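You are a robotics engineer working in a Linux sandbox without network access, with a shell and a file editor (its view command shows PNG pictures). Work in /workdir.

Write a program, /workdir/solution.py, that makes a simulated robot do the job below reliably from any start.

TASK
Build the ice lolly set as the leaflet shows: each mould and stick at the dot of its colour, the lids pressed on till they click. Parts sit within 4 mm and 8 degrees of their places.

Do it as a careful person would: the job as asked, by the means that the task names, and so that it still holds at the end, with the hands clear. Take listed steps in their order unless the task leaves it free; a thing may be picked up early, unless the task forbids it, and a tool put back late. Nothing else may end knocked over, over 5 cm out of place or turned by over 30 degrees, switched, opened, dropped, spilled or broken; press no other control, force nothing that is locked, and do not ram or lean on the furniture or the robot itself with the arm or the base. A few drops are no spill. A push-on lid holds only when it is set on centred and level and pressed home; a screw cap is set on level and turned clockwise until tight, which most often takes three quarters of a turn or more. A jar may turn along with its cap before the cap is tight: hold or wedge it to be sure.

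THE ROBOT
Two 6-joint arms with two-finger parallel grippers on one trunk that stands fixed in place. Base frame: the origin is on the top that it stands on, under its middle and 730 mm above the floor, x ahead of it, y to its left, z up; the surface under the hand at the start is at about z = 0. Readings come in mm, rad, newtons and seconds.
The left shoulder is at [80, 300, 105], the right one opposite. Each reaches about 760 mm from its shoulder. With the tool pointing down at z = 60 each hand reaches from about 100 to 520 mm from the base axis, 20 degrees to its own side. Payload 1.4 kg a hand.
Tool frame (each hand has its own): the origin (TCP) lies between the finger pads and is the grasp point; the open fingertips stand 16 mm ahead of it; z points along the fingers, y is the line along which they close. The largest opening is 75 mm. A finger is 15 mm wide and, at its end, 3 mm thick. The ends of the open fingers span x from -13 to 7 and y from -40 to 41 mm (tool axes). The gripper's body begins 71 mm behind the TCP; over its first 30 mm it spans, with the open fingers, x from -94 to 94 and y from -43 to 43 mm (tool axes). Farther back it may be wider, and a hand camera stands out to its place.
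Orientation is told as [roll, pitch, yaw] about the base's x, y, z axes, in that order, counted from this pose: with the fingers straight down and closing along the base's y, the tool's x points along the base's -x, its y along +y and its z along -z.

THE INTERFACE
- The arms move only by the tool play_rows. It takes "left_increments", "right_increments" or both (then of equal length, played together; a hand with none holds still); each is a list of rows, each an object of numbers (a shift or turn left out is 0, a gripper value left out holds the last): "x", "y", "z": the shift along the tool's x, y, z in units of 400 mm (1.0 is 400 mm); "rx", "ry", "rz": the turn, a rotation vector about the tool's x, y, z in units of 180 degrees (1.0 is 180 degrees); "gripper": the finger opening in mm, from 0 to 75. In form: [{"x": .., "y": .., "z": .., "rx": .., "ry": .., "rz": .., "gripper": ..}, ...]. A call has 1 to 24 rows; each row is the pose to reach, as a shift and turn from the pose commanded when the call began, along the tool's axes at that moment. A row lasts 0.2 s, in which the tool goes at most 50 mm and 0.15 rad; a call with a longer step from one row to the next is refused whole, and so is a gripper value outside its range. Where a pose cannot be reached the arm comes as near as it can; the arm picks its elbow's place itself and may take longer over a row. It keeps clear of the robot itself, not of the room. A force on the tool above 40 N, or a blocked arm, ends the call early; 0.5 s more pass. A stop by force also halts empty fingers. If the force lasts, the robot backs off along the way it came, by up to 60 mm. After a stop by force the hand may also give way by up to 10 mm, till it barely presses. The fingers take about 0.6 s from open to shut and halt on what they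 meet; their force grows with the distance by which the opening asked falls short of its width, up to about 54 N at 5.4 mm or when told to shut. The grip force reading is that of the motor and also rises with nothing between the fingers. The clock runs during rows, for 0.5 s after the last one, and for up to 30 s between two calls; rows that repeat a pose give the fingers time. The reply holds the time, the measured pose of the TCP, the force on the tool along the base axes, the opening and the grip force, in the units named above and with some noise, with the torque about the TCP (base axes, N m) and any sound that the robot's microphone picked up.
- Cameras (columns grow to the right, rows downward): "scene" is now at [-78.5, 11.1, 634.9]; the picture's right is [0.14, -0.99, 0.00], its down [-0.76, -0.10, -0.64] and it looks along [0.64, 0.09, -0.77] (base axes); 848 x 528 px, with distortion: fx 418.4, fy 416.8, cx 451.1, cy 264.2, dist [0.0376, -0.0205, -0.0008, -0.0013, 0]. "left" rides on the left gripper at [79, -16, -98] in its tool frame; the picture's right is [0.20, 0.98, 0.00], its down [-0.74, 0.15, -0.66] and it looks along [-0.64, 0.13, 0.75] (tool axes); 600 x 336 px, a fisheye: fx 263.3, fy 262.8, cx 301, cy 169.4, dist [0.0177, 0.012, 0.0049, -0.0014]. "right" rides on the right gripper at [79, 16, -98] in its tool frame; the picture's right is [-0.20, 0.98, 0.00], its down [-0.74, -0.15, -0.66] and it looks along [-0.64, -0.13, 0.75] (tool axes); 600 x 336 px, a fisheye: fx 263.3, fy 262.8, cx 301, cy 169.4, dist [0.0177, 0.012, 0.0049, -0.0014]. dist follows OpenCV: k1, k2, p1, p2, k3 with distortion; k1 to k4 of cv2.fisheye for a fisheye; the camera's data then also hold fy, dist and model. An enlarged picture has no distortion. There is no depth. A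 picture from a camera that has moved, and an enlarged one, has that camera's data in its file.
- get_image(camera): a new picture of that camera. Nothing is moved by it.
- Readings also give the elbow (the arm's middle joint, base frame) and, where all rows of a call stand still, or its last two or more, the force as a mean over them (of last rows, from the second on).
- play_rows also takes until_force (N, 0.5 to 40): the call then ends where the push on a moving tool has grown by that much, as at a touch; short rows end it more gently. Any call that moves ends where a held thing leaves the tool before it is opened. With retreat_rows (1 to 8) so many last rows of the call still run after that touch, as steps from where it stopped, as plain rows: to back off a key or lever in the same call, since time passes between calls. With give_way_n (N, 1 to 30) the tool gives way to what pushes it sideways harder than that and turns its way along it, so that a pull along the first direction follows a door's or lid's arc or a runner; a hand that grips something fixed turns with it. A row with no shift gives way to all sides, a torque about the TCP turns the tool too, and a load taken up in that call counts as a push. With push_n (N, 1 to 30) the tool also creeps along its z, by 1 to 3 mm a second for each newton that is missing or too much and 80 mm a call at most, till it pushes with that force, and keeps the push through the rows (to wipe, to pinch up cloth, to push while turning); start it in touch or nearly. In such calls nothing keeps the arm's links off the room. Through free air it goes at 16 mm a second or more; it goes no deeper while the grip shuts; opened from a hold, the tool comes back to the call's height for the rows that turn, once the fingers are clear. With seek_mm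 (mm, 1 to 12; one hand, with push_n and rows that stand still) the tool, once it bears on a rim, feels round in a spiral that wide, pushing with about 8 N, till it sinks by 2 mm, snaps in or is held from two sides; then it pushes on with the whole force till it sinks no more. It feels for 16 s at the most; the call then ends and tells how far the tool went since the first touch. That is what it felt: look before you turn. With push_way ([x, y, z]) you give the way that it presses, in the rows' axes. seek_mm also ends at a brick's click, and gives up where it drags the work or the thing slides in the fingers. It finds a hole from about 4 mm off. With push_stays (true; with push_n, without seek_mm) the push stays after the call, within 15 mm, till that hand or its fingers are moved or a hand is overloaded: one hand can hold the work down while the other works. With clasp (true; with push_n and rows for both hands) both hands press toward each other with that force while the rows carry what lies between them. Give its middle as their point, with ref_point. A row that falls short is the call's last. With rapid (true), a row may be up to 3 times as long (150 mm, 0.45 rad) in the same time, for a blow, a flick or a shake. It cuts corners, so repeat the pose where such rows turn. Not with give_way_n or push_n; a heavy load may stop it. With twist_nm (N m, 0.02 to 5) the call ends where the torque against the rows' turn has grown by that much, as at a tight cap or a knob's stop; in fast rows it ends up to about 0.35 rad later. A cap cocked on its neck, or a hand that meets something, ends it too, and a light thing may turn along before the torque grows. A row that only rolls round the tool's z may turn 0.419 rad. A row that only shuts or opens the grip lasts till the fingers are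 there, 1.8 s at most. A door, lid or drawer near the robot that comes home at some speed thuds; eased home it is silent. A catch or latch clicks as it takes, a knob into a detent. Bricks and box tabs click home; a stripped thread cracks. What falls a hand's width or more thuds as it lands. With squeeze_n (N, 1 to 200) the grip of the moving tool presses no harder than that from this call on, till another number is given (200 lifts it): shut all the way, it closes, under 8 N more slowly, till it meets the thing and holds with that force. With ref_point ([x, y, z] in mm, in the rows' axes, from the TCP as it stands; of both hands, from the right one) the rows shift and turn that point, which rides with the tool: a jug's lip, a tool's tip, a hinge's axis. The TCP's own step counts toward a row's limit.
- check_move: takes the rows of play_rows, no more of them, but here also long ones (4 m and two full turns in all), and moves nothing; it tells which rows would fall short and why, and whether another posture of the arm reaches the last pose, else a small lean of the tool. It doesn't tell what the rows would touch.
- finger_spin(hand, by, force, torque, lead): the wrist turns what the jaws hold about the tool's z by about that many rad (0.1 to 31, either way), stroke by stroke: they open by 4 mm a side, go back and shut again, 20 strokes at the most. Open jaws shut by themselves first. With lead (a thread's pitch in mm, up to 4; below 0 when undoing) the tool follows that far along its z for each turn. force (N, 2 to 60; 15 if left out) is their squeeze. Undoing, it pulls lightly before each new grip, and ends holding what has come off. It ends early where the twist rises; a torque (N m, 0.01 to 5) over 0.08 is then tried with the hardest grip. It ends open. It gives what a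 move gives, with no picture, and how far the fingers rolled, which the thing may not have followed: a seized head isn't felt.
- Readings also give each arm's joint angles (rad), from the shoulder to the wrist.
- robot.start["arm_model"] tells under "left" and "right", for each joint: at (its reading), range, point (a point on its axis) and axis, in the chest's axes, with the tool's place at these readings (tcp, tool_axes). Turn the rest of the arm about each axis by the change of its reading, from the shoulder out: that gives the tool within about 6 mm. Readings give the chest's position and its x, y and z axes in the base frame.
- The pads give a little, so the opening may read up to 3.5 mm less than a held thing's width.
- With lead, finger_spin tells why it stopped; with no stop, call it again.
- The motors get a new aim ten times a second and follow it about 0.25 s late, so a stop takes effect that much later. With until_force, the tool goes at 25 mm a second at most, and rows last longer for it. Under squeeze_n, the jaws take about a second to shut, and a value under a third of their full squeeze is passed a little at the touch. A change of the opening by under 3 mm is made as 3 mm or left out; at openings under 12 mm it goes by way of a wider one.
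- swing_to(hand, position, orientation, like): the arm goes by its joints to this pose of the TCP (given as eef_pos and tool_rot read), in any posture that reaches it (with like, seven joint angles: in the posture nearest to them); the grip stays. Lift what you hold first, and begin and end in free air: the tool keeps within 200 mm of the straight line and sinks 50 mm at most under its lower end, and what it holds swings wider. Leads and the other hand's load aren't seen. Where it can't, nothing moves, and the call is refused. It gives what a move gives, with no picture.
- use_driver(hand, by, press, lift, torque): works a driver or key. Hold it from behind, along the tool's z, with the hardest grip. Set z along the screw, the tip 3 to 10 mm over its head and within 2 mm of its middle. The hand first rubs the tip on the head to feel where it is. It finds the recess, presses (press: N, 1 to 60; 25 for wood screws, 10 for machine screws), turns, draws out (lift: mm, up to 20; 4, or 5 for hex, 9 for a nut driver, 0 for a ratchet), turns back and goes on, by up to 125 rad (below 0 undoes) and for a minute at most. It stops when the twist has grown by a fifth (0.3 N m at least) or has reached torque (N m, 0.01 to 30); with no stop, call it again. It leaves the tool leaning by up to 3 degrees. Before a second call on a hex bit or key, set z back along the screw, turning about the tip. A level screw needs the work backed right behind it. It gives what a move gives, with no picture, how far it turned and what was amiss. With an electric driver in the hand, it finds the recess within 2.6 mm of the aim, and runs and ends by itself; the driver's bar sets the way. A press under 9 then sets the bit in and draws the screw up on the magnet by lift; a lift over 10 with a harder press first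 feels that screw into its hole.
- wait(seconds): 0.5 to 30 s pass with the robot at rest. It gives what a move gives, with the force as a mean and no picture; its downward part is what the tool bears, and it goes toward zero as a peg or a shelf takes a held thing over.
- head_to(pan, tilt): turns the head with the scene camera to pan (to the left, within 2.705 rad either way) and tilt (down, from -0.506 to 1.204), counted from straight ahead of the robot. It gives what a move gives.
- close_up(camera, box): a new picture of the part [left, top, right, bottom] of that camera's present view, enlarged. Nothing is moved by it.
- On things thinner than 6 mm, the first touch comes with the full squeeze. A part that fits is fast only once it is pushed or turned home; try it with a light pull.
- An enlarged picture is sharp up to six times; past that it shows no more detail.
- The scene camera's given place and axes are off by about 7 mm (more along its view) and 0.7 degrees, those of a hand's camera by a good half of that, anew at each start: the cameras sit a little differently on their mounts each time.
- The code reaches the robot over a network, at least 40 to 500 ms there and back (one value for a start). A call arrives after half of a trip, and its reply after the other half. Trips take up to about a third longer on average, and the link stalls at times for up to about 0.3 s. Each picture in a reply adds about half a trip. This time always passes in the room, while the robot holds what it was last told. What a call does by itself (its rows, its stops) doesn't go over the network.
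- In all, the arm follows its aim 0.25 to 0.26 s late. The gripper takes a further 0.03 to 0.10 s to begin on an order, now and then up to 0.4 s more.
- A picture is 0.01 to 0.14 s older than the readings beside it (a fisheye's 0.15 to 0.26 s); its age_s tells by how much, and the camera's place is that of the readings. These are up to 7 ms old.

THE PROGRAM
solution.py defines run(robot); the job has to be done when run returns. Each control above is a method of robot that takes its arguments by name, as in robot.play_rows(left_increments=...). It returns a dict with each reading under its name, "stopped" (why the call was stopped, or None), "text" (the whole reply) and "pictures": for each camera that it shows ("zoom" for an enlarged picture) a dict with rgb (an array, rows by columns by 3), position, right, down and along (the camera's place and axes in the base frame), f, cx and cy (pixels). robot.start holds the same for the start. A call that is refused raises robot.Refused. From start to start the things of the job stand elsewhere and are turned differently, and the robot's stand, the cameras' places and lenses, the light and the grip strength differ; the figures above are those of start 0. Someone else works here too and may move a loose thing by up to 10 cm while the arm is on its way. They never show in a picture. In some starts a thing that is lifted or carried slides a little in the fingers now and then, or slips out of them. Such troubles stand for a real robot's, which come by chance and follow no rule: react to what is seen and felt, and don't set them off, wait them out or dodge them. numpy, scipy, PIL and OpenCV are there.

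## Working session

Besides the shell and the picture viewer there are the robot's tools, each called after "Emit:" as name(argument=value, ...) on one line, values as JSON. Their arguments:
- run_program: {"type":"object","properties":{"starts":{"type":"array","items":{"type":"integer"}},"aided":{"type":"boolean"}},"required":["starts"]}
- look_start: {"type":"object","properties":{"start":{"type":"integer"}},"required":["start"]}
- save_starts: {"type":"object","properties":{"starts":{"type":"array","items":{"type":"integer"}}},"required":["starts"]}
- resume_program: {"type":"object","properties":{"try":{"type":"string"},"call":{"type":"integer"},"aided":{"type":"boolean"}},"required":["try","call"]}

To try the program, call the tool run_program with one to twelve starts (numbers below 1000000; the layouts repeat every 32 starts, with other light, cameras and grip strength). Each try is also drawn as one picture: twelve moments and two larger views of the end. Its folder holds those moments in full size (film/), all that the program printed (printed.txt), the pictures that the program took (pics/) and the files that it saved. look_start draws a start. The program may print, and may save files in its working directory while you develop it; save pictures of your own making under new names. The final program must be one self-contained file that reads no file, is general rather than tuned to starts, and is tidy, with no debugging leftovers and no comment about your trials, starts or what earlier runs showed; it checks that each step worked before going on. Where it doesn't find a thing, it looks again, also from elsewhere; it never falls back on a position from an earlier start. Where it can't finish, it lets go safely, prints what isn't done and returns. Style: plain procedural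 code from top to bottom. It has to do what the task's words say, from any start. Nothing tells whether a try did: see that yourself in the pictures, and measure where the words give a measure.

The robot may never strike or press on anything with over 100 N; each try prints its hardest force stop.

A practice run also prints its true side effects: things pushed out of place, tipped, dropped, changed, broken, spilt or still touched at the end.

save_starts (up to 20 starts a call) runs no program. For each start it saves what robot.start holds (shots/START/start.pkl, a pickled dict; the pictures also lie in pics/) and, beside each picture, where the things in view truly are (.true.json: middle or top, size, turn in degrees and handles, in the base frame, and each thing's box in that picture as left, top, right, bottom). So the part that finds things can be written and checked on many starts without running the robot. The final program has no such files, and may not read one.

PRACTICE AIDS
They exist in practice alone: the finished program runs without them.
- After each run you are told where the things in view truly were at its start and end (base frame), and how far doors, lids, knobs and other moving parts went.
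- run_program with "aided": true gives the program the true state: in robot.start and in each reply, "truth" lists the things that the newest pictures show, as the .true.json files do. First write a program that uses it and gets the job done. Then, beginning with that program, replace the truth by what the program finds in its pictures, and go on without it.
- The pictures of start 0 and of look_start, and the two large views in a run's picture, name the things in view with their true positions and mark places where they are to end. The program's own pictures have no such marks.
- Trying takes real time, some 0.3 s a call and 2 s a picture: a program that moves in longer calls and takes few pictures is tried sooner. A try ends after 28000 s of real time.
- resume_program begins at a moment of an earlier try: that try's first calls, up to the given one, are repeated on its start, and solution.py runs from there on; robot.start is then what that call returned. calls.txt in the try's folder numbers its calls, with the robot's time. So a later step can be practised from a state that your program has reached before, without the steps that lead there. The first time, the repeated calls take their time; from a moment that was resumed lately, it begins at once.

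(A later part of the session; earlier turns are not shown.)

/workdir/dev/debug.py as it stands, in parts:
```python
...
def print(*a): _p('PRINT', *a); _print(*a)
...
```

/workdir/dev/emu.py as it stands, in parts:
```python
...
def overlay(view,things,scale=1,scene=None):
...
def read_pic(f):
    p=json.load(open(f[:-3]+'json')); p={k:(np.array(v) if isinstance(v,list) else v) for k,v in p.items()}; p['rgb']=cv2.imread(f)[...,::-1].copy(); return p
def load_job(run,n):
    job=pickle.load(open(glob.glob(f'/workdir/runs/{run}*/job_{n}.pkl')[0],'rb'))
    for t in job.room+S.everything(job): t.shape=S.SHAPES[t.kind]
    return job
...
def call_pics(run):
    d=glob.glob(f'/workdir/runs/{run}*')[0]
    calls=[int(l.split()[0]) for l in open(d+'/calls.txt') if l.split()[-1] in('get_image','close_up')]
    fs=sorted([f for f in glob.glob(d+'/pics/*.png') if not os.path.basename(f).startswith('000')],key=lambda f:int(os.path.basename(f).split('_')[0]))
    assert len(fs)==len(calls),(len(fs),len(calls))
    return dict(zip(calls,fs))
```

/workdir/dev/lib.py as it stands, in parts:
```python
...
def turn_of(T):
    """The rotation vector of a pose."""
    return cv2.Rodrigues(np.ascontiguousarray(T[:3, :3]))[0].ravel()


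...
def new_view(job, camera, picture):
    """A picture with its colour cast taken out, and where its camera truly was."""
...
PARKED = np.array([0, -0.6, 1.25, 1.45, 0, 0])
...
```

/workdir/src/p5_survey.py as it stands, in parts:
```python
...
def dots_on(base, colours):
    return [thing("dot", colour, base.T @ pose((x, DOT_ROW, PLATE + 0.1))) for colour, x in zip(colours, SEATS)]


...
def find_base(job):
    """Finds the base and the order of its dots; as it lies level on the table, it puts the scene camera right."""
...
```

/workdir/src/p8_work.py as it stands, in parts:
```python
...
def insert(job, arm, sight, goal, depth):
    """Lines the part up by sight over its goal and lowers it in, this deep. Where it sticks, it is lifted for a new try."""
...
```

```bash
cd /workdir; for d in runs/065* runs/064*; do echo -n "$d: "; grep " stand \[" $d/log.txt | grep -v calibrated | head -5 | awk '{printf "%s ", $NF}'; grep -h "calibrated" $d/log.txt | sed 's/.*stand//' | tr '\n' ' '; grep -h "PLACED blue deck" $d/log.txt | sed 's/.*tilt/tilt/'; done; head -20 runs/065_start202/log.txt | cut -c1-200; cat src/p6*.py
```

```text
runs/065_start188: 0.77 0.77 0.71 0.68 0.53  [ 2.3  1.8 -0.2  0.1  0.1  0.3]  [ 7.6 -6.2 -0.2  0.4 -0.  -0.2] tilt 0.1 m 0.99/2149 off [-0.1  0.3  0.3]
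runs/065_start189: 0.76 0.76 0.70 0.68 0.66  [ 0.9  3.2 -0.   0.1  0.1 -0.4]  [-0.5  1.1  0.1  0.1 -0.3  0.1] tilt 0.1 m 0.98/2133 off [-0.3  0.2  0.1]
runs/065_start190: 0.76 0.76 0.70 0.68 0.64  [-1.6 -6.4  0.1  0.3  0.1  0.2]  [-1.8  2.8 -0.1  0.1 -0.1  0.1] tilt 0.0 m 0.97/2102 off [ 0.2 -0.3 -0. ]
runs/065_start191: 0.76 0.76 0.71 0.68 0.51  [ 0.4  3.8  0.   0.2  0.  -0.9]  [ 1.2 -3.2 -0.1  0.2 -0.1 -0.3] tilt 0.1 m 0.97/2219 off [-0.  -0.3 -0.1]
runs/065_start192: 0.76 0.76 0.70 0.64 0.52  [ -5.  -13.5  -0.4   0.2  -0.    0.3]  [ 0.5 -2.9 -0.   0.7 -0.3 -0.6] tilt 0.1 m 0.98/2208 off [ 0.4 -0.5  0.1]
runs/065_start193: 0.76 0.76 0.71 0.69 0.61  [ 6.7  5.3  0.1  0.2  0.1 -0.2]  [ 4.  -5.9 -0.2  0.2 -0.2  0.1] tilt 0.1 m 0.98/2112 off [ 0.6 -0.4  0. ]
runs/065_start194: 0.77 0.77 0.72 0.71 0.53  [-1.8  0.7 -0.   0.1  0.1 -1.4]  [-1.1 -0.5 -0.   0.2 -0.3 -0.6] tilt 0.1 m 0.98/2125 off [-0.6  0.4  0.3]
runs/065_start200: 0.75 0.75 0.70 0.66 0.56  [-0.2  4.4 -0.   0.5  0.1 -1.3]  [-2.5  2.2  0.2  0.2 -0.3  0.1] tilt 0.1 m 0.98/2166 off [-0.2  0.6  0.1]
runs/065_start201: 0.76 0.76 0.71 0.69 0.58  [-0.1 -1.9 -0.4  0.4  0.1  0.4]  [-1.3  3.6 -0.1  0.1 -0.1  0.6] tilt 0.1 m 0.97/2150 off [ 0.1  0.4 -0. ]
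runs/065_start202: 0.66 0.66 0.62 0.63 0.49  [ 8.4 11.   0.   0.4  0.2 -0.2]  [-0.5 16.2 -0.1 -0.  -0.1  0.9] tilt 0.5 m 0.97/2121 off [-0.3  0.2  1.8]
runs/065_start208: 0.77 0.77 0.72 0.69 0.59  [-0.1  7.8  0.   0.5  0.1 -1.5]  [-5.1  2.  -0.2  0.2 -0.1 -0.1] tilt 0.0 m 0.97/2192 off [ 0.6 -0.3  0.4]
runs/065_start212: 0.78 0.78 0.71 0.69 0.50  [-0.2  1.9  0.1  0.1  0.3 -0.4]  [ 2.5 -3.6  0.1  0.6 -0.1 -0.4] tilt 0.1 m 0.97/2136 off [ 0.6 -0.4  0.1]
runs/064_start175: 0.77 0.77 0.72 0.71 0.54  [-1.5 -9.  -0.3  0.2  0.1  0.3]  [-3.5  5.9 -0.3  0.1 -0.1  0.2] tilt 0.1 m 0.97/2149 off [-0.5  0.3 -0.2]
runs/064_start176: 0.75 0.75 0.71 0.71 0.50  [ 0.9  7.7  0.1  0.3  0.2 -0.6]  [ 0.8  0.2  0.2  0.2 -0.2  0.3] tilt 0.1 m 0.99/2235 off [-0.9 -0.1  0.5]
runs/064_start177: 0.76 0.76 0.72 0.72 0.49  [-3.5 -6.7 -0.1  0.1  0.1  0. ]  [-4.1 13.2  0.   0.3 -0.2  0.2] tilt 0.1 m 0.97/2124 off [-0.4  0.3  0.2]
runs/064_start178: 0.76 0.76 0.70 0.71 0.54  [-4.3 -8.1  0.2  0.7  0.1  0.1]  [-1.9 10.4  0.2 -0.  -0.1  0.3] tilt 0.1 m 0.99/2114 off [0.4 0.3 0.3]
runs/064_start179: 0.76 0.76 0.71 0.69 0.64  [ 7.5 10.4 -0.2  0.8  0.3  0. ]  [ 2.6 -1.1 -0.   0.2 -0.1  0.5] tilt 0.1 m 0.97/2097 off [ 0.7 -0.2  0.1]
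runs/064_start181: 0.77 0.77 0.66 0.69 0.56  [-0.5  2.3  0.2  0.6  0.2 -1.1]  [ 3.5 -4.5 -0.2  0.1 -0.2 -0.1] tilt 0.0 m 0.97/2137 off [-0.4 -0.2 -0.1]
runs/064_start182: 0.75 0.75 0.72 0.72 0.64  [-1.3  1.3  0.1  0.5  0.1 -1. ]  [-4.9  1.3  0.1  0.2 -0.3 -0.2] tilt 0.1 m 0.99/2129 off [0.1 0.4 0.2]
runs/064_start183: 0.76 0.76 0.71 0.72 0.66  [ 2.8  6.6  0.3  0.3  0.5 -0.2]  [-0.   1.2 -0.1  0.1 -0.2  0.3] tilt 0.0 m 0.98/2112 off [ 0.5 -0.   0.1]
runs/064_start184: 0.76 0.76 0.70 0.68 0.56  [2.8 1.5 0.1 0.  0.2 0.3]  [ 0.6  1.6  0.1  0.8 -0.3  1. ] tilt 0.1 m 0.95/2164 off [-0.1  0.3  0.1]
runs/064_start185: 0.77 0.77 0.74 0.72 0.57  [ 2.3  9.8  0.4 -0.   0.5  0.3]  [-3.2  6.4 -0.1  0.1 -0.   0.9] tilt 0.1 m 0.87/1942 off [ 0.2  0.2 -0.3]
runs/064_start186: 0.77 0.77 0.73 0.69 0.56  [1.4 1.1 0.  0.2 0.3 0.1]  [-1.2 10.3 -0.5  0.4 -0.2  0.6] tilt 0.0 m 0.96/2131 off [-0.2  0.  -0.1]
runs/064_start187: 0.77 0.77 0.71 0.70 0.66  [1.3 0.3 0.3 0.1 0.1 0.2]  [-0.5 11.9 -0.1  0.  -0.1  0.6] tilt 0.1 m 0.96/2114 off [-0.8  0.5  0.6]
[19 10s 110r] survey ('scene',) missing [('yellow', ['stick'])]
[19 10s 110r]     blue deck [ 398.2 -227.3    3. ] yaw 0.2 tilt 0.0 m 0.80/1360
[19 10s 110r]     blue frame [ 422.4 -322.4   34. ] yaw 0.7 tilt 0.0 m 0.98/149
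[19 10s 110r]     blue frame [ 489.2 -322.2   34. ] yaw -179.7 tilt 0.0 m 0.98/152
[19 10s 110r]     purple mould [205.  409.2  37.5] yaw 25.9 tilt 0.0 m 0.99/178
[19 10s 110r]     purple stick [290.7 296.8  49. ] yaw -181.1 tilt 0.0 m 0.87/146
[19 10s 110r]     yellow mould [460.5 451.   37.5] yaw -224.7 tilt 0.0 m 0.94/181
[19 10s 110r]     red mould [345.2 371.2  37.5] yaw 0.1 tilt 0.0 m 1.00/167
[19 10s 110r]     red stick [509.3 294.6  49. ] yaw -182.5 tilt 0.0 m 1.00/152
[19 10s 110r]     orange mould [527.4 445.6  10.6] yaw 67.7 tilt 87.0 m 0.85/241
[19 10s 110r]     orange stick [345.4 296.3  49. ] yaw -182.4 tilt 0.0 m 0.98/149
[19 10s 110r]     green mould [379.2 455.1  37.5] yaw -223.3 tilt 0.0 m 0.89/203
[19 10s 110r]     green stick [453.  295.2  49. ] yaw -181.2 tilt 0.0 m 0.96/146
[19 10s 110r]     pink filler [ 434.7 -428.1   32. ] yaw 3.2 tilt 0.0 m 0.94/225
[19 10s 110r]     white lid [289.1 217.1   7.5] yaw -0.6 tilt 0.0 m 0.98/207
[19 10s 110r]     white lid [343.9 216.7   7.5] yaw -0.4 tilt 0.0 m 0.97/198
[19 10s 110r]     white lid [398.7 216.1   7.5] yaw -0.5 tilt 0.0 m 0.97/198
[19 10s 110r]     white lid [453.4 215.6   7.5] yaw -0.2 tilt 0.0 m 0.97/194
[19 10s 110r]     white lid [508.1 215.1   7.5] yaw -0.2 tilt 0.0 m 0.97/194
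[22 43s 119r] survey ('scene',) missing []
# ---------------------------------------------------------------- keeping clear

def balls_of(item):
    return placed(item.T, item.shape.balls)


def arm_balls(arm, angles, opening, loaded=False):
    links = arm.fix @ link_poses(angles, arm.hand)
    parts = arm_parts(arm, links, opening)[:5]
    if loaded:
        parts.append(thing(arm.held.kind, T=links[..., 6, :, :] @ arm.grasp))
    return np.concatenate([balls_of(part) for part in parts], -2)


def clearance(balls, things, most=40.0):
    """For each set of balls, how near it comes to any of the things."""
    flat = balls.reshape(-1, 4).astype(np.float32)
    gaps = np.full(len(flat), most, np.float32)
    for item in things:
        M = inv(item.T).astype(np.float32)
        local = flat[:, :3] @ M[:3, :3].T + M[:3, 3]
        outside = np.abs(local - np.float32(item.shape.middle)) - np.float32(item.shape.half)
        near = np.flatnonzero(np.maximum(np.maximum(outside[:, 0], outside[:, 1]), outside[:, 2]) - flat[:, 3] < gaps)
        local, least = local[near].T, gaps[near] + flat[near, 3]
        for middle, half in zip(np.float32(item.shape.box_middles), np.float32(item.shape.box_halves)):
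            outside = np.abs(local - middle[:, None]) - half[:, None]
            least = np.minimum(least, norm(np.maximum(outside, 0), axis=0) + np.minimum(outside.max(0), 0))
        gaps[near] = least - flat[near, 3]
    return gaps.reshape(balls.shape[:-1]).min(-1, initial=most)


def other_arm(job, arm):
    return job.arms["left" if arm.hand == "right" else "right"]


def obstacles(job, but=None):
    return job.room + [item for item in everything(job) if item is not but]


# ---------------------------------------------------------------- moving

class Stuck(Exception):
    """A step did not work."""


PARKED = np.array([0, -0.6, 1.25, 1.45, 0, 0])


def take_in(job, reply):
    for hand, arm in job.arms.items():
        note_tool(arm, read_tool(reply, hand))
        arm.opening = reply[hand + "_opening"]
    job.clicks += "snap" in reply["text"] or "click" in reply["text"]
    job.touching = "leant on" in reply["text"]


def lose_track(job, why):
    """After a stop the robot commands both arms to about where they stand."""
    for arm in job.arms.values():
        arm.command, arm.astray = arm.q, True
    raise Stuck(why)


def swing(job, arm):
    """Rows count from the commanded pose, which a stop leaves unknown. This commands it outright, where that can be done.

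    An arm that has turned over is parked instead.
    """
    command = arm.command if joint_room(arm.command) > -0.5 else PARKED
    T = tool_pose(command, arm.hand) @ inv(FINGERS_DOWN)
    turn = np.array([np.arctan2(T[2, 1], T[2, 2]), -np.arcsin(T[2, 0]), heading(T[:3, 0])])
    with suppress(job.robot.Refused):
        take_in(job, job.robot.swing_to(hand=arm.hand, position=T[:3, 3].tolist(), orientation=turn.tolist()))
        arm.command, arm.astray = command, False


def rows_for(arm, commands):
    return [dict(zip(("x", "y", "z", "rx", "ry", "rz"), np.r_[step[:3, 3] / 400, turn_of(step) / np.pi].tolist()))
            for step in inv(tool_pose(arm.command, arm.hand)) @ tool_pose(commands, arm.hand)]


def allowed(job, arm, T):
    """Whether the robot lets the tool go to this pose, as it keeps clear of itself."""
    rows = rows_for(arm, motor_angles(arm, link_angles(arm, T))[None])
    return "no clear posture" not in job.robot.check_move(**{arm.hand + "_increments": rows})["text"]


def play(job, arm, commands, opening=None, **options):
    """Takes the motors through these angles, a row for each."""
    commands = between(arm, [arm.command, *commands], 40)[1:]
    for part in np.split(commands, range(24, len(commands), 24)):
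        rows = rows_for(arm, part)
        if opening is not None:
            rows[0]["gripper"] = float(np.clip(opening, 0, 75))
        try:
            reply = job.robot.play_rows(**{arm.hand + "_increments": rows}, **options)
        except job.robot.Refused as why:
            raise Stuck(f"the {arm.hand} arm refuses: {why}")
        take_in(job, reply)
        if reply["stopped"] or "out of reach" in reply["text"]:
            lose_track(job, f"the {arm.hand} arm was stopped: {reply['stopped'] or 'out of reach'}")
        arm.command = part[-1]


def between(arm, corners, step):
    """Postures from corner to corner, so close that the tool goes about step mm from one to the next."""
    way = [corners[0]]
    for a, b in zip(corners, corners[1:]):
        tools = tool_pose(np.linspace(a, b, 7), arm.hand)
        length = 6 * (np.array([gap_between(A, B) for A, B in zip(tools, tools[1:])]) * (1, 280)).max()
        way += list(np.linspace(a, b, int(max(length, 150 * np.abs(b - a).max()) / step) + 2)[1:])
    return np.array(way)


def route(job, arm, goal, opening):
    """Postures from the present one to the goal that keep clear of everything, and their clearances."""
    things = obstacles(job, arm.held) + parts_now(other_arm(job, arm))
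    ends = np.array([arm.angles, goal])
    up = -np.eye(6)[1] * (tool_pose(ends, arm.hand)[:, 2, 3:] < 340)
    vias = [[]] + [ends + lift * up for lift in (0.1, 0.22, 0.4, 0.6)]
    for _ in range(60):
        lifts, shake = job.random.uniform(0, 0.5, (2, 1)), job.random.normal(0, (0.15, 0.05, 0.15, 0.2, 0.2, 0.2), (2, 6))
        vias.append(ends + lifts * up + shake * job.random.uniform(0.2, 1.5))
    trials = []
    for via in vias:
        way = between(arm, [arm.angles] + [np.clip(q, JOINT_LOW + 0.08, JOINT_HIGH - 0.08) for q in via] + [goal], 11)
        gaps = clearance(arm_balls(arm, way, opening, arm.held is not None), things, 80) - arm.doubt
        gaps = np.minimum(gaps, body_room(way - arm.zero))
        gone = 2.0 * np.arange(len(way))
        wanted = np.minimum(22, np.minimum(gaps[0] + gone, gaps[-1] + gone[::-1]) - 2)
        trials.append(((wanted - gaps).max(), way, gaps))
        if trials[-1][0] <= 0:
            break
    _, way, gaps = min(trials, key=lambda trial: trial[0])
    if gaps.min() < min(6, gaps[0] - 1.5, gaps[-1] - 1.5):
        raise Stuck(f"the {arm.hand} arm has no free way")
    return way, gaps


def yielding(arm, angles, force):
    """How far the soft joints have to be commanded past this posture to push down with this force."""
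    links = arm.fix @ link_poses(angles, arm.hand)
    point = links[6, :3, 3] if arm.held is None else carry(links[6] @ arm.grasp, arm.held.shape.middle)
    return joint_torques(links, point, -Z * force) / STIFFNESS


def drive(job, arm, way, opening=None, force=0):
    """Takes the links through these postures. Each command leads its joint by what the friction will keep back."""
    gone, commands = np.zeros(6), []
    for before, angles in zip([arm.angles, *way], way):
        gone = angles - before + gone * (gone * (angles - before) > 0)
        friction = FRICTION + PLAY + DRAG * np.abs(weight_torques(angles, arm.hand))
        lead = friction * np.tanh(gone / (0.2 * DEG)) + yielding(arm, angles, force)
        commands.append(motor_angles(arm, angles) + arm.bias + lead)
    if joint_room(np.array(commands)).min() < -0.06:
        raise Stuck(f"the {arm.hand} arm cannot reach that far")
    play(job, arm, np.clip(commands, JOINT_LOW + 0.005, JOINT_HIGH - 0.005), opening)
    if gap_between(arm.T, arm.fix @ tool_pose(way[-1], arm.hand))[0] > 28:
        lose_track(job, f"the {arm.hand} arm is not where it was sent")
    if np.abs(way[-1] - arm.angles).max() < 0.7 * DEG:
        arm.bias = np.clip(arm.bias + 0.2 * (way[-1] - arm.angles), -0.4 * DEG, 0.4 * DEG)


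def travel(job, arm, goal, opening=None):
    """Goes to a posture through free air, slowly where it comes near to things."""
    if arm.astray:
        swing(job, arm)
    arm.fix = arm.stand
    way, gaps = route(job, arm, goal, max(arm.opening, opening or 0))
    kept = [k for k in range(1, len(way)) if k % 3 == 0 or gaps[max(k - 2, 0):k + 3].min() < 25 or k >= len(way) - 2]
    drive(job, arm, way[kept], opening)
    check_hold(arm)


def park(job, arm):
    if np.abs(arm.angles - PARKED).max() > 0.15:
        travel(job, arm, PARKED)


def park_both(job):
    for arm in job.arms.values():
        park(job, arm)


def reach(job, arm, T, step=10, force=0):
    """Goes straight to a pose nearby, bearing down with this force."""
    distance, angle = gap_between(arm.T, T)
    count = int(max(distance / step, angle / 0.06)) + 1
    drive(job, arm, link_angles(arm, np.array([blend(arm.T, T, (k + 1) / count) for k in range(count)])), force=force)


def settle(job, arm, T, within=0.7, tries=4):
    """Reaches till the fingers, or the foot of what they hold, are there. Gives what is left to go."""
    point = np.zeros(3) if arm.held is None else arm.grasp[:3, 3]
    for _ in range(tries):
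        reach(job, arm, T)
        if job.touching:
            raise Stuck(f"the {arm.hand} arm touches something")
        left = carry(T, point) - carry(arm.T, point)
        if norm(left * (1, 1, 0.4)) < within and gap_between(arm.T, T)[1] < within * DEG:
            break
    return left


def set_fingers(job, arm, opening, squeeze=200):
    play(job, arm, [arm.command] * 2, opening, squeeze_n=squeeze)


def lost_hold(arm):
    return arm.held is not None and arm.opening < min(3, arm.width - 3)


def check_hold(arm):
    if lost_hold(arm):
        raise Stuck(f"the {arm.held.colour} {arm.held.kind} has left the fingers")


# ---------------------------------------------------------------- calibrating an arm

def viewpoints(job, arm, points, count):
    """Postures, unlike one another, from which the hand's camera sees most of the points past the fingers."""
    yaw, tilt, swing, across, down, far = job.random.uniform((-2.4, -0.4, -0.5, -0.6, -0.45, 170),
                                                             (2.4, 0.6, 0.5, 0.6, 0.4, 340), (20000, 6)).T
    tools = spin(Z, yaw) @ spin(Y, -tilt) @ spin(X, swing) @ FINGERS_DOWN
    cameras = tools @ arm.mount @ spin(Y, across) @ spin(X, -down)
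    tools[:, :3, 3] = points.mean(0) - cameras[:, :3, 3] - far[:, None] * cameras[:, :3, 2]
    angles = link_angles(arm, tools)
    view = wide_view(job, arm.hand)
    uv = project(view, (inv(tools @ arm.mount) @ np.c_[points, np.ones(len(points))].T)[:, :3].transpose(0, 2, 1))
    fingers = cv2.dilate(covered(view, parts_now(arm)[:3], view.image.shape[:2]), np.ones((15, 15)))
    shown = in_picture(view, uv, 25) & (np.abs(uv[..., 0] - view.lens["cx"]) < 230)
    shown[shown] = fingers[tuple(np.int32(uv[shown]).T[::-1])] == 0
    angles = angles[(room_at(angles) > 0.12) & (np.abs(angles[:, 4]) < 0.7) & (shown.mean(1) > 0.85)][:500]
    angles = angles[clearance(arm_balls(arm, angles, arm.opening), obstacles(job), 80) > 50]
    chosen = [np.median(angles, 0)] if len(angles) else []
    for _ in range(min(count, len(angles))):
        apart = norm((angles[:, None] - chosen) * (3, 2, 2, 1.5, 1.5, 1), axis=2).min(1)
        chosen.append(angles[apart.argmin() if len(chosen) == 1 else apart.argmax()])
    return chosen[1:]


def fit_arm(job, arm, sightings):
    """The joints' zeros, the camera's mount and the arm's stand that explain where its camera was seen to be."""
    doubt = np.r_[np.full(6, 0.04), spread(3, 3, 0.35, 0.35), spread(1.5, 0.5, 0.1, 0.35)]

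    def misfit(x):
        arm.zero, arm.mount, arm.stand = x[:6], arm.told_mount @ pose(x[6:9], x[9:12]), nudge(job.base.T, x[12:])
        cameras = [arm.stand @ tool_pose(angles + arm.zero, arm.hand) @ arm.mount for angles, _ in sightings]
        offs = [offset(job.base.T, seen @ inv(camera)) for (_, seen), camera in zip(sightings, cameras)]
        return np.r_[(offs / spread(0.5, 0.5, 0.25, 0.15)).ravel(), x / doubt]

    misfit(least_squares(misfit, np.zeros(18), x_scale=doubt, loss="soft_l1", f_scale=2).x)
    arm.fix = arm.stand
    note_tool(arm, tool_pose(arm.q, arm.hand))


def calibrate(job, arm):
    """Looks at the base from several sides to learn where the camera and fingers truly are; says whether it could."""
    dots, sightings, arm.doubt = dots_on(job.base, job.dots), [], 30
    points = np.vstack([carry(job.base.T, square(PLATE, 270, 70))] + [dot.T[:3, 3] for dot in dots])
    set_fingers(job, arm, 15)
    for angles in viewpoints(job, arm, points, 14):
        travel(job, arm, angles)
        take_in(job, job.robot.wait(seconds=0.5))
        view = wide_view(job, arm.hand)
        seen = base_by_dots(job, view)
        if seen is None:
            continue
        view.T = job.base.T @ inv(seen) @ view.T
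        fit([view], [job.base] + dots, [freedom([view], job.base.T, spread(8, 15, 3, 3))], everything(job),
            (6, 4, 3, 2, 1.5, 1, 0.7, 0.5))
        if job.base.match > 0.55:
            sightings.append((arm.angles - arm.zero, view.T))
            fit_arm(job, arm, sightings)
            arm.doubt = max(0, 24 - 6 * len(sightings))
        if len(sightings) == 8:
            break
    park(job, arm)
    return len(sightings) >= 5
```

```bash
cd /workdir; cat dev/emu.py; head -24 runs/065_start202/calls.txt | cut -c1-200; ls runs/065_start202/pics | head -20; cat src/p4*.py
```

```text
import pickle,numpy as np,cv2,sys,time,os,json
os.system('cat /workdir/src/p*.py > /workdir/dev/lib.py') if not os.environ.get('NOBUILD') else 0
import lib as S, mont
np.set_printoptions(precision=1,suppress=True,linewidth=170)
class Emu:
    def __init__(s,run):
        s.L=pickle.load(open(run+'/log.pkl','rb')); s.start=s.L[0]['start']; s.wide=s.L[1]['pic']; s.tiles=[l['pic'] for l in s.L[4:]]; s.n=0
    def get_image(s,camera): return dict(pictures={camera:s.wide})
    def close_up(s,camera,box):
        s.n+=1; v=S.Record(lens=s.wide,T=np.eye(4)); r=S.sight_line(v,np.array([box[:2],box[2:]],float)); r=r[:,:2]/r[:,2:]
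        f=min(848/(r[1,0]-r[0,0]),527/(r[1,1]-r[0,1])); c=np.array([424,263.5])-f*r.mean(0)
        u,w=np.meshgrid(np.arange(848.),np.arange(527.)); P=np.stack([(u-c[0])/f,(w-c[1])/f,u*0+1],-1)
        uv=S.project(v,P).astype(np.float32); out=ref=cv2.remap(s.wide['rgb'],uv[...,0],uv[...,1],cv2.INTER_CUBIC); best=np.zeros(u.shape)
        for t in s.tiles:
            uv=S.project(S.Record(lens=t),P).astype(np.float32); m=np.minimum(np.minimum(uv[...,0],846-uv[...,0]),np.minimum(uv[...,1],525-uv[...,1]))
            if (m>best).any():
                im=cv2.remap(t['rgb'],uv[...,0],uv[...,1],cv2.INTER_CUBIC); g=ref[m>0].mean()/im[m>0].mean()
                out=np.where((m>best)[...,None],np.clip(im*g,0,255),out); best=np.maximum(m,best)
        return dict(pictures=dict(zoom=dict({k:s.wide[k] for k in('position','right','down','along')},rgb=out.astype(np.uint8),f=f,cx=c[0],cy=c[1])))
def newjob(e):
    job=S.Record(robot=e,arms={h:S.new_arm(e.start,h) for h in S.SIDE},white={},lenses={},scene_mount=np.eye(4),parts=[],fixtures=[],room=[S.thing('table',T=np.eye(4)),S.thing('trunk',T=np.eye(4))])
    for h,a in job.arms.items(): S.note_tool(a,S.read_tool(e.L[1]['r'],h))
    return job
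def overlay(view,things,scale=1,scene=None):
    im=cv2.resize((255*np.clip(view.image/np.percentile(view.image,99.5),0,1)**.75).astype(np.uint8)[...,::-1],None,fx=scale,fy=scale,interpolation=cv2.INTER_CUBIC)
    for t in things:
        if len(t.shape.edges): P=S.edge_points(view,t,[x for x in scene or things if x.kind not in('wall','table','trunk')],3).uv
        else:
            for o in S.outlines(view,t) if t.kind not in('wall','table','trunk') else []: cv2.polylines(im,[np.int32(o*scale)],True,(255,255,0),1)
            P=S.pixels(view,S.carry(t.T,np.outer(np.arange(-600,600,10),S.Y))) if t.kind=='wall' else []
        for u,v in P: cv2.circle(im,(int(((u+.5)*scale-.5)*16),int(((v+.5)*scale-.5)*16)),10,(0,0,255),-1,cv2.LINE_AA,4)
    return im
def tilt(t): return np.degrees(np.arccos(np.clip(t.T[2,2],-1,1)))
def say(t): return f"{t.colour} {t.kind} {S.middle_of(t)} yaw {np.degrees(S.heading(t.T[:3,1]))-90:.0f} tilt {tilt(t):.0f} m {getattr(t,'match',0):.2f} seen {getattr(t,'seen',0):.0f}"
import glob
def load_look(run,n):
    pre,pics,who=pickle.load(open(glob.glob(f'/workdir/runs/{run}*/dbg/{n:04d}.pkl')[0],'rb'))
    job,hand,points,targets,freedoms,a=pickle.loads(pre)
    for t in job.room+S.everything(job): t.shape=S.SHAPES[t.kind]
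    it=iter(pics); job.robot=S.Record(close_up=lambda **k:dict(pictures=next(it)),get_image=lambda **k:dict(pictures=next(it)))
    return job,job.arms[hand],points,targets,freedoms,a
def read_pic(f):
    p=json.load(open(f[:-3]+'json')); p={k:(np.array(v) if isinstance(v,list) else v) for k,v in p.items()}; p['rgb']=cv2.imread(f)[...,::-1].copy(); return p
def load_job(run,n):
    job=pickle.load(open(glob.glob(f'/workdir/runs/{run}*/job_{n}.pkl')[0],'rb'))
    for t in job.room+S.everything(job): t.shape=S.SHAPES[t.kind]
    return job
def why_not(job,item,hand,skew=S.UPRIGHT,top=12):
    arm=job.arms[hand]; g=S.grips_of(item.kind); tools=item.T@g.tools@skew
    ang=S.link_angles(arm,tools); room=S.joint_room(ang-arm.zero); rows=[]
    ok=np.flatnonzero((room>0.04)&(tools[:,2,2]<=0))
    obs=S.obstacles(job,item)
    for k in ok:
        parts=S.arm_parts(arm,arm.fix@S.link_poses(ang[k],hand),g.widths[k]+S.SPARE)[:5]
        G=np.array([[S.clearance(S.balls_of(p),[o]) for o in obs]+[4*S.clearance(S.balls_of(p),[item])-2] for p in parts])
        i,j=np.unravel_index(G.argmin(),G.shape)
        rows.append((G.min(),f"{parts[i].kind} vs {(obs+[item])[j].colour} {(obs+[item])[j].kind}",g.widths[k],g.tools[k][:3,3],np.round(tools[k][:3,2],2),np.round(ang[k],2),G.min(1)))
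    rows.sort(key=lambda r:-r[0])
    print(len(ok),'reachable')
    for r in rows[:top]: print(f'{r[0]:.1f}',*r[1:])
def pic_index(run):
    calls=[int(l.split()[0]) for l in open(f'/workdir/runs/{run}/calls.txt') if l[0].isdigit() and l.split()[3] in('close_up','get_image')]
    pics=sorted((f for f in glob.glob(f'/workdir/runs/{run}/pics/*.png') if '/000_' not in f),key=lambda f:int(f.split('/')[-1].split('_')[0]))
    assert len(calls)==len(pics),(len(calls),len(pics))
    return dict(zip(calls,pics))
def call_pics(run):
    d=glob.glob(f'/workdir/runs/{run}*')[0]
    calls=[int(l.split()[0]) for l in open(d+'/calls.txt') if l.split()[-1] in('get_image','close_up')]
    fs=sorted([f for f in glob.glob(d+'/pics/*.png') if not os.path.basename(f).startswith('000')],key=lambda f:int(os.path.basename(f).split('_')[0]))
    assert len(fs)==len(calls),(len(fs),len(calls))
    return dict(zip(calls,fs))
1 1.2 s head_to
2 3.8 s play_rows
3 6.3 s play_rows
4 7.5 s head_to
5 7.7 s get_image
6 8.1 s close_up
7 9.7 s head_to
8 9.9 s get_image
9 10.2 s get_image
10 10.6 s close_up
11 12.6 s close_up
12 13.4 s close_up
13 14.0 s close_up
14 14.8 s close_up
15 15.7 s close_up
16 16.5 s close_up
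17 19.0 s close_up
18 20.3 s close_up
19 22.1 s close_up
20 42.8 s head_to
21 42.9 s get_image
22 43.3 s close_up
23 45.3 s head_to
24 45.5 s get_image
000_left.json
000_left.png
000_right.json
000_right.png
000_scene.json
000_scene.png
006_scene.json
006_scene.png
007_zoom.json
007_zoom.png
009_scene.json
009_scene.png
010_scene.json
010_scene.png
011_zoom.json
011_zoom.png
012_zoom.json
012_zoom.png
013_zoom.json
013_zoom.png
# ---------------------------------------------------------------- pictures

# For each colour: the middle and half width of its hues, and its least and greatest saturation.
COLOURS = {"red": (4, 12, 0.58, 2), "orange": (28.5, 8.5, 0.68, 2), "yellow": (47, 9.5, 0.62, 2),
           "green": (97, 30, 0.42, 2), "purple": (275, 27, 0.33, 2), "blue": (215, 14, 0.38, 2),
           "pink": (337, 22, 0.22, 0.7)}
LOLLIES = ["purple", "yellow", "red", "orange", "green"]


def likeness(image, colour, pale=False):
    """For each pixel, from 0 to 1, how much it is of this colour; with pale, also where gloss washes it out."""
    hue, saturation, value = np.moveaxis(cv2.cvtColor(image, cv2.COLOR_RGB2HSV), -1, 0)
    if colour == "grey" or colour == "white" and pale:
        return np.clip((0.38 - saturation) / 0.15, 0, 1) * np.clip(value / 0.15 - 1, 0, 1)
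    if colour == "white":
        return np.clip((0.28 - saturation) / 0.18, 0, 1) * np.clip(value - 0.05, 0, 1)
    middle, width, least, most = COLOURS[colour]
    off = np.abs((hue - middle + 180) % 360 - 180)
    rich = saturation / (least + 0.15) if pale else (saturation - least) / 0.1 + 0.5
    return (np.clip((width - off) / (6 if pale else 3) + 0.5 + 0.3 * pale, 0, 1) * np.clip(rich, 0, 1)
            * np.clip((most - saturation) / 0.1 + 0.5, 0, 1) * np.clip((value - 0.03) / 0.05, 0, 1))


def project(view, points):
    """The pixels of points that are given in the camera's axes."""
    lens, k = view.lens, view.lens.get("dist")
    if lens.get("model") == "fisheye":
        out = np.hypot(points[..., 0], points[..., 1]) + 1e-9
        angle = np.minimum(np.arctan2(out, points[..., 2]), 1.8)
        scale = angle * np.polyval(np.r_[k[::-1], 1], angle ** 2) / out
        x, y = points[..., 0] * scale, points[..., 1] * scale
    else:
        depth = np.maximum(points[..., 2], 1.0)
        x, y = points[..., 0] / depth, points[..., 1] / depth
        if k is not None:
            r2 = np.minimum(x * x + y * y, 2.5)
            scale = 1 + k[0] * r2 + k[1] * r2 ** 2 + k[4] * r2 ** 3
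            x, y = (x * scale + 2 * k[2] * x * y + k[3] * (r2 + 2 * x * x),
                    y * scale + 2 * k[3] * x * y + k[2] * (r2 + 2 * y * y))
    return np.stack([lens["f"] * x + lens["cx"], lens.get("fy", lens["f"]) * y + lens["cy"]], -1)


def pixels(view, points):
    return project(view, carry(inv(view.T), points))


def in_picture(view, uv, border=4):
    rows, columns = view.image.shape[:2]
    return (uv >= border).all(-1) & (uv[..., 0] < columns - border) & (uv[..., 1] < rows - border)


def colours_at(view, uv):
    uv = uv.astype(np.float32)
    return cv2.remap(view.image, uv[..., 0], uv[..., 1], cv2.INTER_LINEAR, borderMode=cv2.BORDER_REPLICATE)


def sight_line(view, uv):
    """The direction in which the camera sees a pixel, or each of many."""
    flat = np.zeros(np.shape(uv))
    for _ in range(8):
        angle = norm(flat, axis=-1, keepdims=True) * (view.lens.get("model") == "fisheye")
        ray = np.concatenate([flat * np.sinc(angle / np.pi), np.cos(angle)], -1)
        flat = flat + (uv - project(view, ray)) / view.lens["f"]
    return unit(ray) @ view.T[:3, :3].T


def at_height(view, uv, z):
    ray = sight_line(view, uv)
    return view.T[:3, 3] + ray * (z - view.T[2, 3]) / np.minimum(ray[..., 2:], -0.05)


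def pixels_per_mm(view, point):
    return view.lens["f"] / norm(point - view.T[:3, 3])


def new_view(job, camera, picture):
    """A picture with its colour cast taken out, and where its camera truly was."""
    image = cv2.GaussianBlur(picture["rgb"].astype(np.float32), (0, 0), 0.8)
    if camera not in job.white:
        darkest = image.min(2)
        job.white[camera] = image[darkest > np.percentile(darkest, 97)].mean(0)
    view = Record(camera=camera, lens={k: v for k, v in picture.items() if k != "rgb"}, image=image / job.white[camera])
    if camera == "scene":
        view.T = job.scene_T = camera_pose(picture) @ job.scene_mount
    else:
        arm = job.arms[camera]
        note_tool(arm, camera_pose(picture) @ inv(arm.told_mount))
        view.T = arm.T @ arm.mount
    view.robot = [part for arm in job.arms.values() for part in parts_now(arm)[:3 if arm.hand == camera else 6]]
    job.lenses.setdefault(camera, view)
    return view


def wide_view(job, camera):
    return new_view(job, camera, job.robot.get_image(camera=camera)["pictures"][camera])


def close_view(job, camera, points, border=6):
    """An enlarged picture of the part of the camera's view that holds these points."""
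    whole = job.lenses[camera]
    T = job.scene_T if camera == "scene" else job.arms[camera].T @ job.arms[camera].mount
    uv = project(whole, carry(inv(T), points))
    size = np.array(whole.image.shape[1::-1])
    low, high = np.clip(uv.min(0) - border, 0, size), np.clip(uv.max(0) + border, 0, size)
    half = np.maximum((high - low) / 2, size / 11 if camera == "scene" else 36)
    middle = np.clip((low + high) / 2, half, size - half)
    box = [int(round(v)) for v in (*(middle - half), *(middle + half))]
    return new_view(job, camera, job.robot.close_up(camera=camera, box=box)["pictures"]["zoom"])


# ---------------------------------------------------------------- fitting shapes to pictures

def behind(view, points, things, slack=0.3):
    """Which points (in the camera's axes) lie behind one of the things."""
    out = np.zeros(len(points), bool)
    far = norm(points, axis=1)
    rays = (points / far[:, None]).astype(np.float32)
    to_camera = inv(view.T)
    for item in things:
        M = to_camera @ item.T
        middle = carry(M, item.shape.middle)
        along = rays @ middle
        near = np.flatnonzero(~out & (middle @ middle - along ** 2 < item.shape.radius ** 2)
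                              & (far > along - item.shape.radius))
        if len(near):
            a, b, c = np.moveaxis(carry(M, item.shape.faces), 1, 0)
            planes = np.array([np.cross(a, b), np.cross(b, c), np.cross(c, a)])
            volume = (planes[0] * c).sum(1)
            facing = volume < -1e-6
            sides = rays[near] @ planes[:, facing].transpose(0, 2, 1).astype(np.float32)
            inside = (sides <= 0).all(0) & (sides.sum(0) * (far[near, None] - slack) < volume[facing])
            out[near] = inside.any(1)
    return out


def edge_points(view, item, scene, spacing):
    """Points along the edges of the item that this view shows, with their normals in the picture.

    At a border (1) the item's colour ends along the normal, or begins (-1).
    """
    M = inv(view.T) @ item.T
    edges = item.shape.edges
    start, end = carry(M, edges[:, 0]), carry(M, edges[:, 1])
    left, right = edges[:, 2] @ M[:3, :3].T, edges[:, 3] @ M[:3, :3].T
    left_seen, right_seen = (left * start).sum(1) < 0, (right * start).sum(1) < 0
    convex = (np.cross(left, right) * (end - start)).sum(1) > -1e-6
    outline = (left_seen != right_seen) & convex
    crease = left_seen & right_seen & ((left * right).sum(1) < 0.8)
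    shown = np.where(left_seen[:, None], left, right)
    upper = shown @ view.T[2, :3] > 0.3
    if item.kind == "lid":     # the far edge of a side seen at a glance is easily taken for its near one
        outline &= upper | ((shown * unit(start)).sum(1) < -0.28)
    length = np.minimum(norm(project(view, end) - project(view, start), axis=1), 1500)
    count = np.where((outline | crease) & (start[:, 2] > 15) & (end[:, 2] > 15), length / spacing + 0.6, 0).astype(int)
    k = np.repeat(np.arange(len(edges)), count)
    share = (np.arange(len(k)) - np.repeat(np.cumsum(count) - count, count) + 0.5) / count[k]
    points = start[k] + (end - start)[k] * share[:, None]
    keep = in_picture(view, project(view, points)) & (carry(inv(M), points)[:, 2] > item.sunk)
    points, k = points[keep], k[keep]
    keep = ~behind(view, points + 0.05 * (left + right)[k], [item] + [s for s in scene if s is not item] + view.robot)
    points, k = points[keep], k[keep]
    uv = project(view, points)
    way = unit(end - start)[k] * np.where(left_seen[k], 1, -1)[:, None]
    along = unit(project(view, points + 0.01 * way) - uv)
    normal = np.stack([-along[:, 1], along[:, 0]], 1)
    slope = np.stack([((project(view, points + 0.01 * axis) - uv) * normal).sum(1) for axis in (X, Y, Z)], 1) / 0.01
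    beyond = 20 * (points + 2.5 * slope / (slope ** 2).sum(1, keepdims=True))
    alike = behind(view, beyond, [item] + [s for s in scene if s.colour == item.colour == "blue" and s is not item])
    outline, lighter = outline[k] & ~alike, np.where(crease[k], (right - left)[k] @ view.T[2, :3], 0)
    border = outline * 1.0
    if item.colour == "white":     # only its upper faces look white
        border = border * upper[k] - np.sign(lighter) * (np.abs(lighter) > 0.7) * convex[k]
    return Record(points=carry(view.T, points), uv=uv, along=along, normal=normal, slope=slope @ view.T[:3, :3].T,
                  outline=outline, lighter=lighter, border=border)


def seek_edges(view, found, colour, reach, rough):
    """For each edge point: how far along its normal the picture shows that edge, and how surely."""
    steps = np.arange(-int(2.5 * reach) - 6, int(2.5 * reach) + 7)
    across = found.uv[:, None] + steps[:, None] * found.normal[:, None]
    line = sum(colours_at(view, across + side * found.along[:, None]) for side in (-1.5, 0, 1.5)) / 3
    white = colour == "white"
    own = likeness(line, colour, pale=not (white and rough))
    inner, outer = (own[:, :-6] + own[:, 1:-5]) / 2, (own[:, 6:] + own[:, 5:-1]) / 2
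    ending = (inner - outer) * found.border[:, None]
    if rough:
        change = np.maximum(ending, 0) + 0.3 * (own[:, 2:-4] - own[:, 4:-2]) * found.border[:, None]
        sure = np.clip(2.5 * ending - 0.3, 0, 1)
    else:
        step = line[:, 4:-2] - line[:, 2:-4]
        change = norm(step, axis=2)
        wrong_way = step.sum(2) * found.lighter[:, None] * (np.abs(found.lighter[:, None]) > 0.25) < 0
        within = np.minimum(inner, outer) * np.where(wrong_way, 0.3 if white else 0.2, 0.7)
        bounding = inner * (1 - 0.45 * outer) if white else np.clip(0.28 + 1.5 * (inner - outer), 0, 1)
        fitting = np.where(found.outline[:, None], bounding, within)
        sure = fitting * np.clip(change / (norm(line[:, 3:-3], axis=2) + 0.15) / 0.07 - 0.25, 0, 1)
    before, here, after = change[:, :-2], change[:, 1:-1], change[:, 2:]
    place = steps[4:-4] + np.clip(0.5 * (before - after) / np.minimum(before - 2 * here + after, -1e-9), -1, 1)
    sure = sure[:, 1:-1] * ((here > before) & (here >= after))
    best = (sure * np.sqrt(np.abs(here)) * np.exp(-0.5 * (place / reach) ** 2)).argmax(1)
    rows = np.arange(len(best))
    return place[rows, best], sure[rows, best]


def freedom(members, frame, doubt):
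    """Things and views that may move as one, along the axes of frame, by about doubt."""
    return Record(members=members, frame=frame.copy(), doubt=np.array(doubt, float), moved=np.zeros(6))


def fit(views, targets, freedoms, scene, reaches=(3, 2, 1.2, 0.7, 0.4, 0.3), rough=()):
    """Moves the freedoms' members till the targets' edges lie on those of the views.

    Each round looks as far as its reach (mm); the rough rounds come first and go by colour alone.
    Each target gets the length of its outline in view (seen), the share of it that was found (match),
    and the length of all its edges found less that of the outline missed (support).
    """
    # Besides, the outlines in each view may all lie a little too far in or out.
    weight = np.concatenate([f.doubt for f in freedoms] + [np.full(len(views), 0.4)]) ** -2
    for number, reach in enumerate(tuple(rough) + tuple(reaches)):
        rows, tally = [(np.zeros((0, len(weight))),) + (np.zeros(0),) * 5], []
        for view in views:
            for item in targets:
                scale = pixels_per_mm(view, middle_of(item))
                spacing = np.clip(scale * item.shape.radius / 16, 3, 9) * (1.5 if number < len(rough) else 1)
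                found = edge_points(view, item, scene, spacing)
                if len(found.uv) < 4:
                    continue
                window = np.clip(reach * scale, 1.0, 60)
                miss, sure = seek_edges(view, found, item.colour, window, number < len(rough))
                slopes = []
                for f in freedoms:
                    sign = any(m is item for m in f.members) - any(m is view for m in f.members)
                    lever = np.cross(found.points - f.frame[:3, 3], found.slope)
                    slopes += [sign * found.slope @ f.frame[:3, :3], sign * lever @ f.frame[:3, :3]]
                slopes += [found.border[:, None] * (other is view) for other in views]
                noise = (0.4 ** 2 + (0.08 * scale) ** 2 + (0.4 * window) ** 2) * 20 / spacing
                rows.append((np.hstack(slopes), miss, sure, *np.outer([noise, window, 0.8 + 0.3 * scale], miss * 0 + 1)))
                tally.append((item, found.outline | (found.border != 0), spacing / scale))
        slopes, miss, sure, noise, window, tolerance = (np.concatenate(column) for column in zip(*rows))
        moved, step = np.concatenate([f.moved for f in freedoms] + [np.zeros(len(views))]), np.zeros(len(weight))
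        for _ in range(5):
            trust = sure / noise / (1 + ((miss - slopes @ step) / window) ** 2) ** 2
            knowledge = slopes.T @ (slopes * trust[:, None])
            step = np.linalg.solve(knowledge + np.diag(weight), slopes.T @ (trust * miss) - weight * moved)
        for k, f in enumerate(freedoms):
            f.moved = f.moved + step[6 * k:6 * k + 6]
            motion = nudge(f.frame, step[6 * k:6 * k + 6])
            f.frame = motion @ f.frame
            for member in f.members:
                member.T = motion @ member.T
    hit, first = (np.abs(miss - slopes @ step) < tolerance) * np.clip(5 * sure - 0.75, 0, 1), 0
    for item in targets:
        item.match = item.seen = item.support = 0.0
    for item, outline, length in tally:
        own, first = hit[first:first + len(outline)], first + len(outline)
        item.match += length * (outline * own).sum()
        item.seen += length * outline.sum()
        item.support += length * (own.sum() - (outline * (1 - own)).sum())
    for item in targets:
        item.match /= max(item.seen, 10)
```

```bash
cd /workdir; cat > dev/fb.py <<'EOF'
import sys; sys.path.insert(0,'/workdir/dev')
from emu import *
def setup(run):
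    cp=call_pics(run); ks=sorted(cp)[:2]
    wide,zoom=[read_pic(cp[k]) for k in ks]
    job=load_job(run,min(int(f.split('_')[-1][:-4]) for f in glob.glob(f'/workdir/runs/{run}*/job_*.pkl')))
    final=job.base.T.copy()
    job.white={};job.lenses={};job.scene_mount=np.eye(4);job.base=None
    for a in job.arms.values(): a.angles=S.PARKED.copy()
    job.robot=S.Record(get_image=lambda **k:dict(pictures={'scene':wide}),close_up=lambda **k:dict(pictures={'zoom':zoom}))
    return job,zoom
if __name__=='__main__':
    job,zoom=setup(sys.argv[1])
    print(S.find_base(job),job.base.match,job.base.support,job.base.T[:3,3],job.scene_mount[:3,3],np.degrees(S.turn_of(job.scene_mount)))
    v=S.new_view(job,'scene',zoom); v.robot=[]
    cv2.imwrite('/workdir/tmp/a.png',overlay(v,[job.base]+S.dots_on(job.base,job.dots),2))
EOF
python3 dev/fb.py 065_start201;python3 dev/fb.py 065_start202
```

```text
True 0.766990291262136 2955.2082603805056 [381.1  63.7   0. ] [-0.1  2.5  4.4] [ 0.2  0.  -0. ]
True 0.6647674204028966 2405.224062264222 [380.7  -6.3   0. ] [-0.7  3.1  7.9] [-0.7  0.8 -0.7]
```

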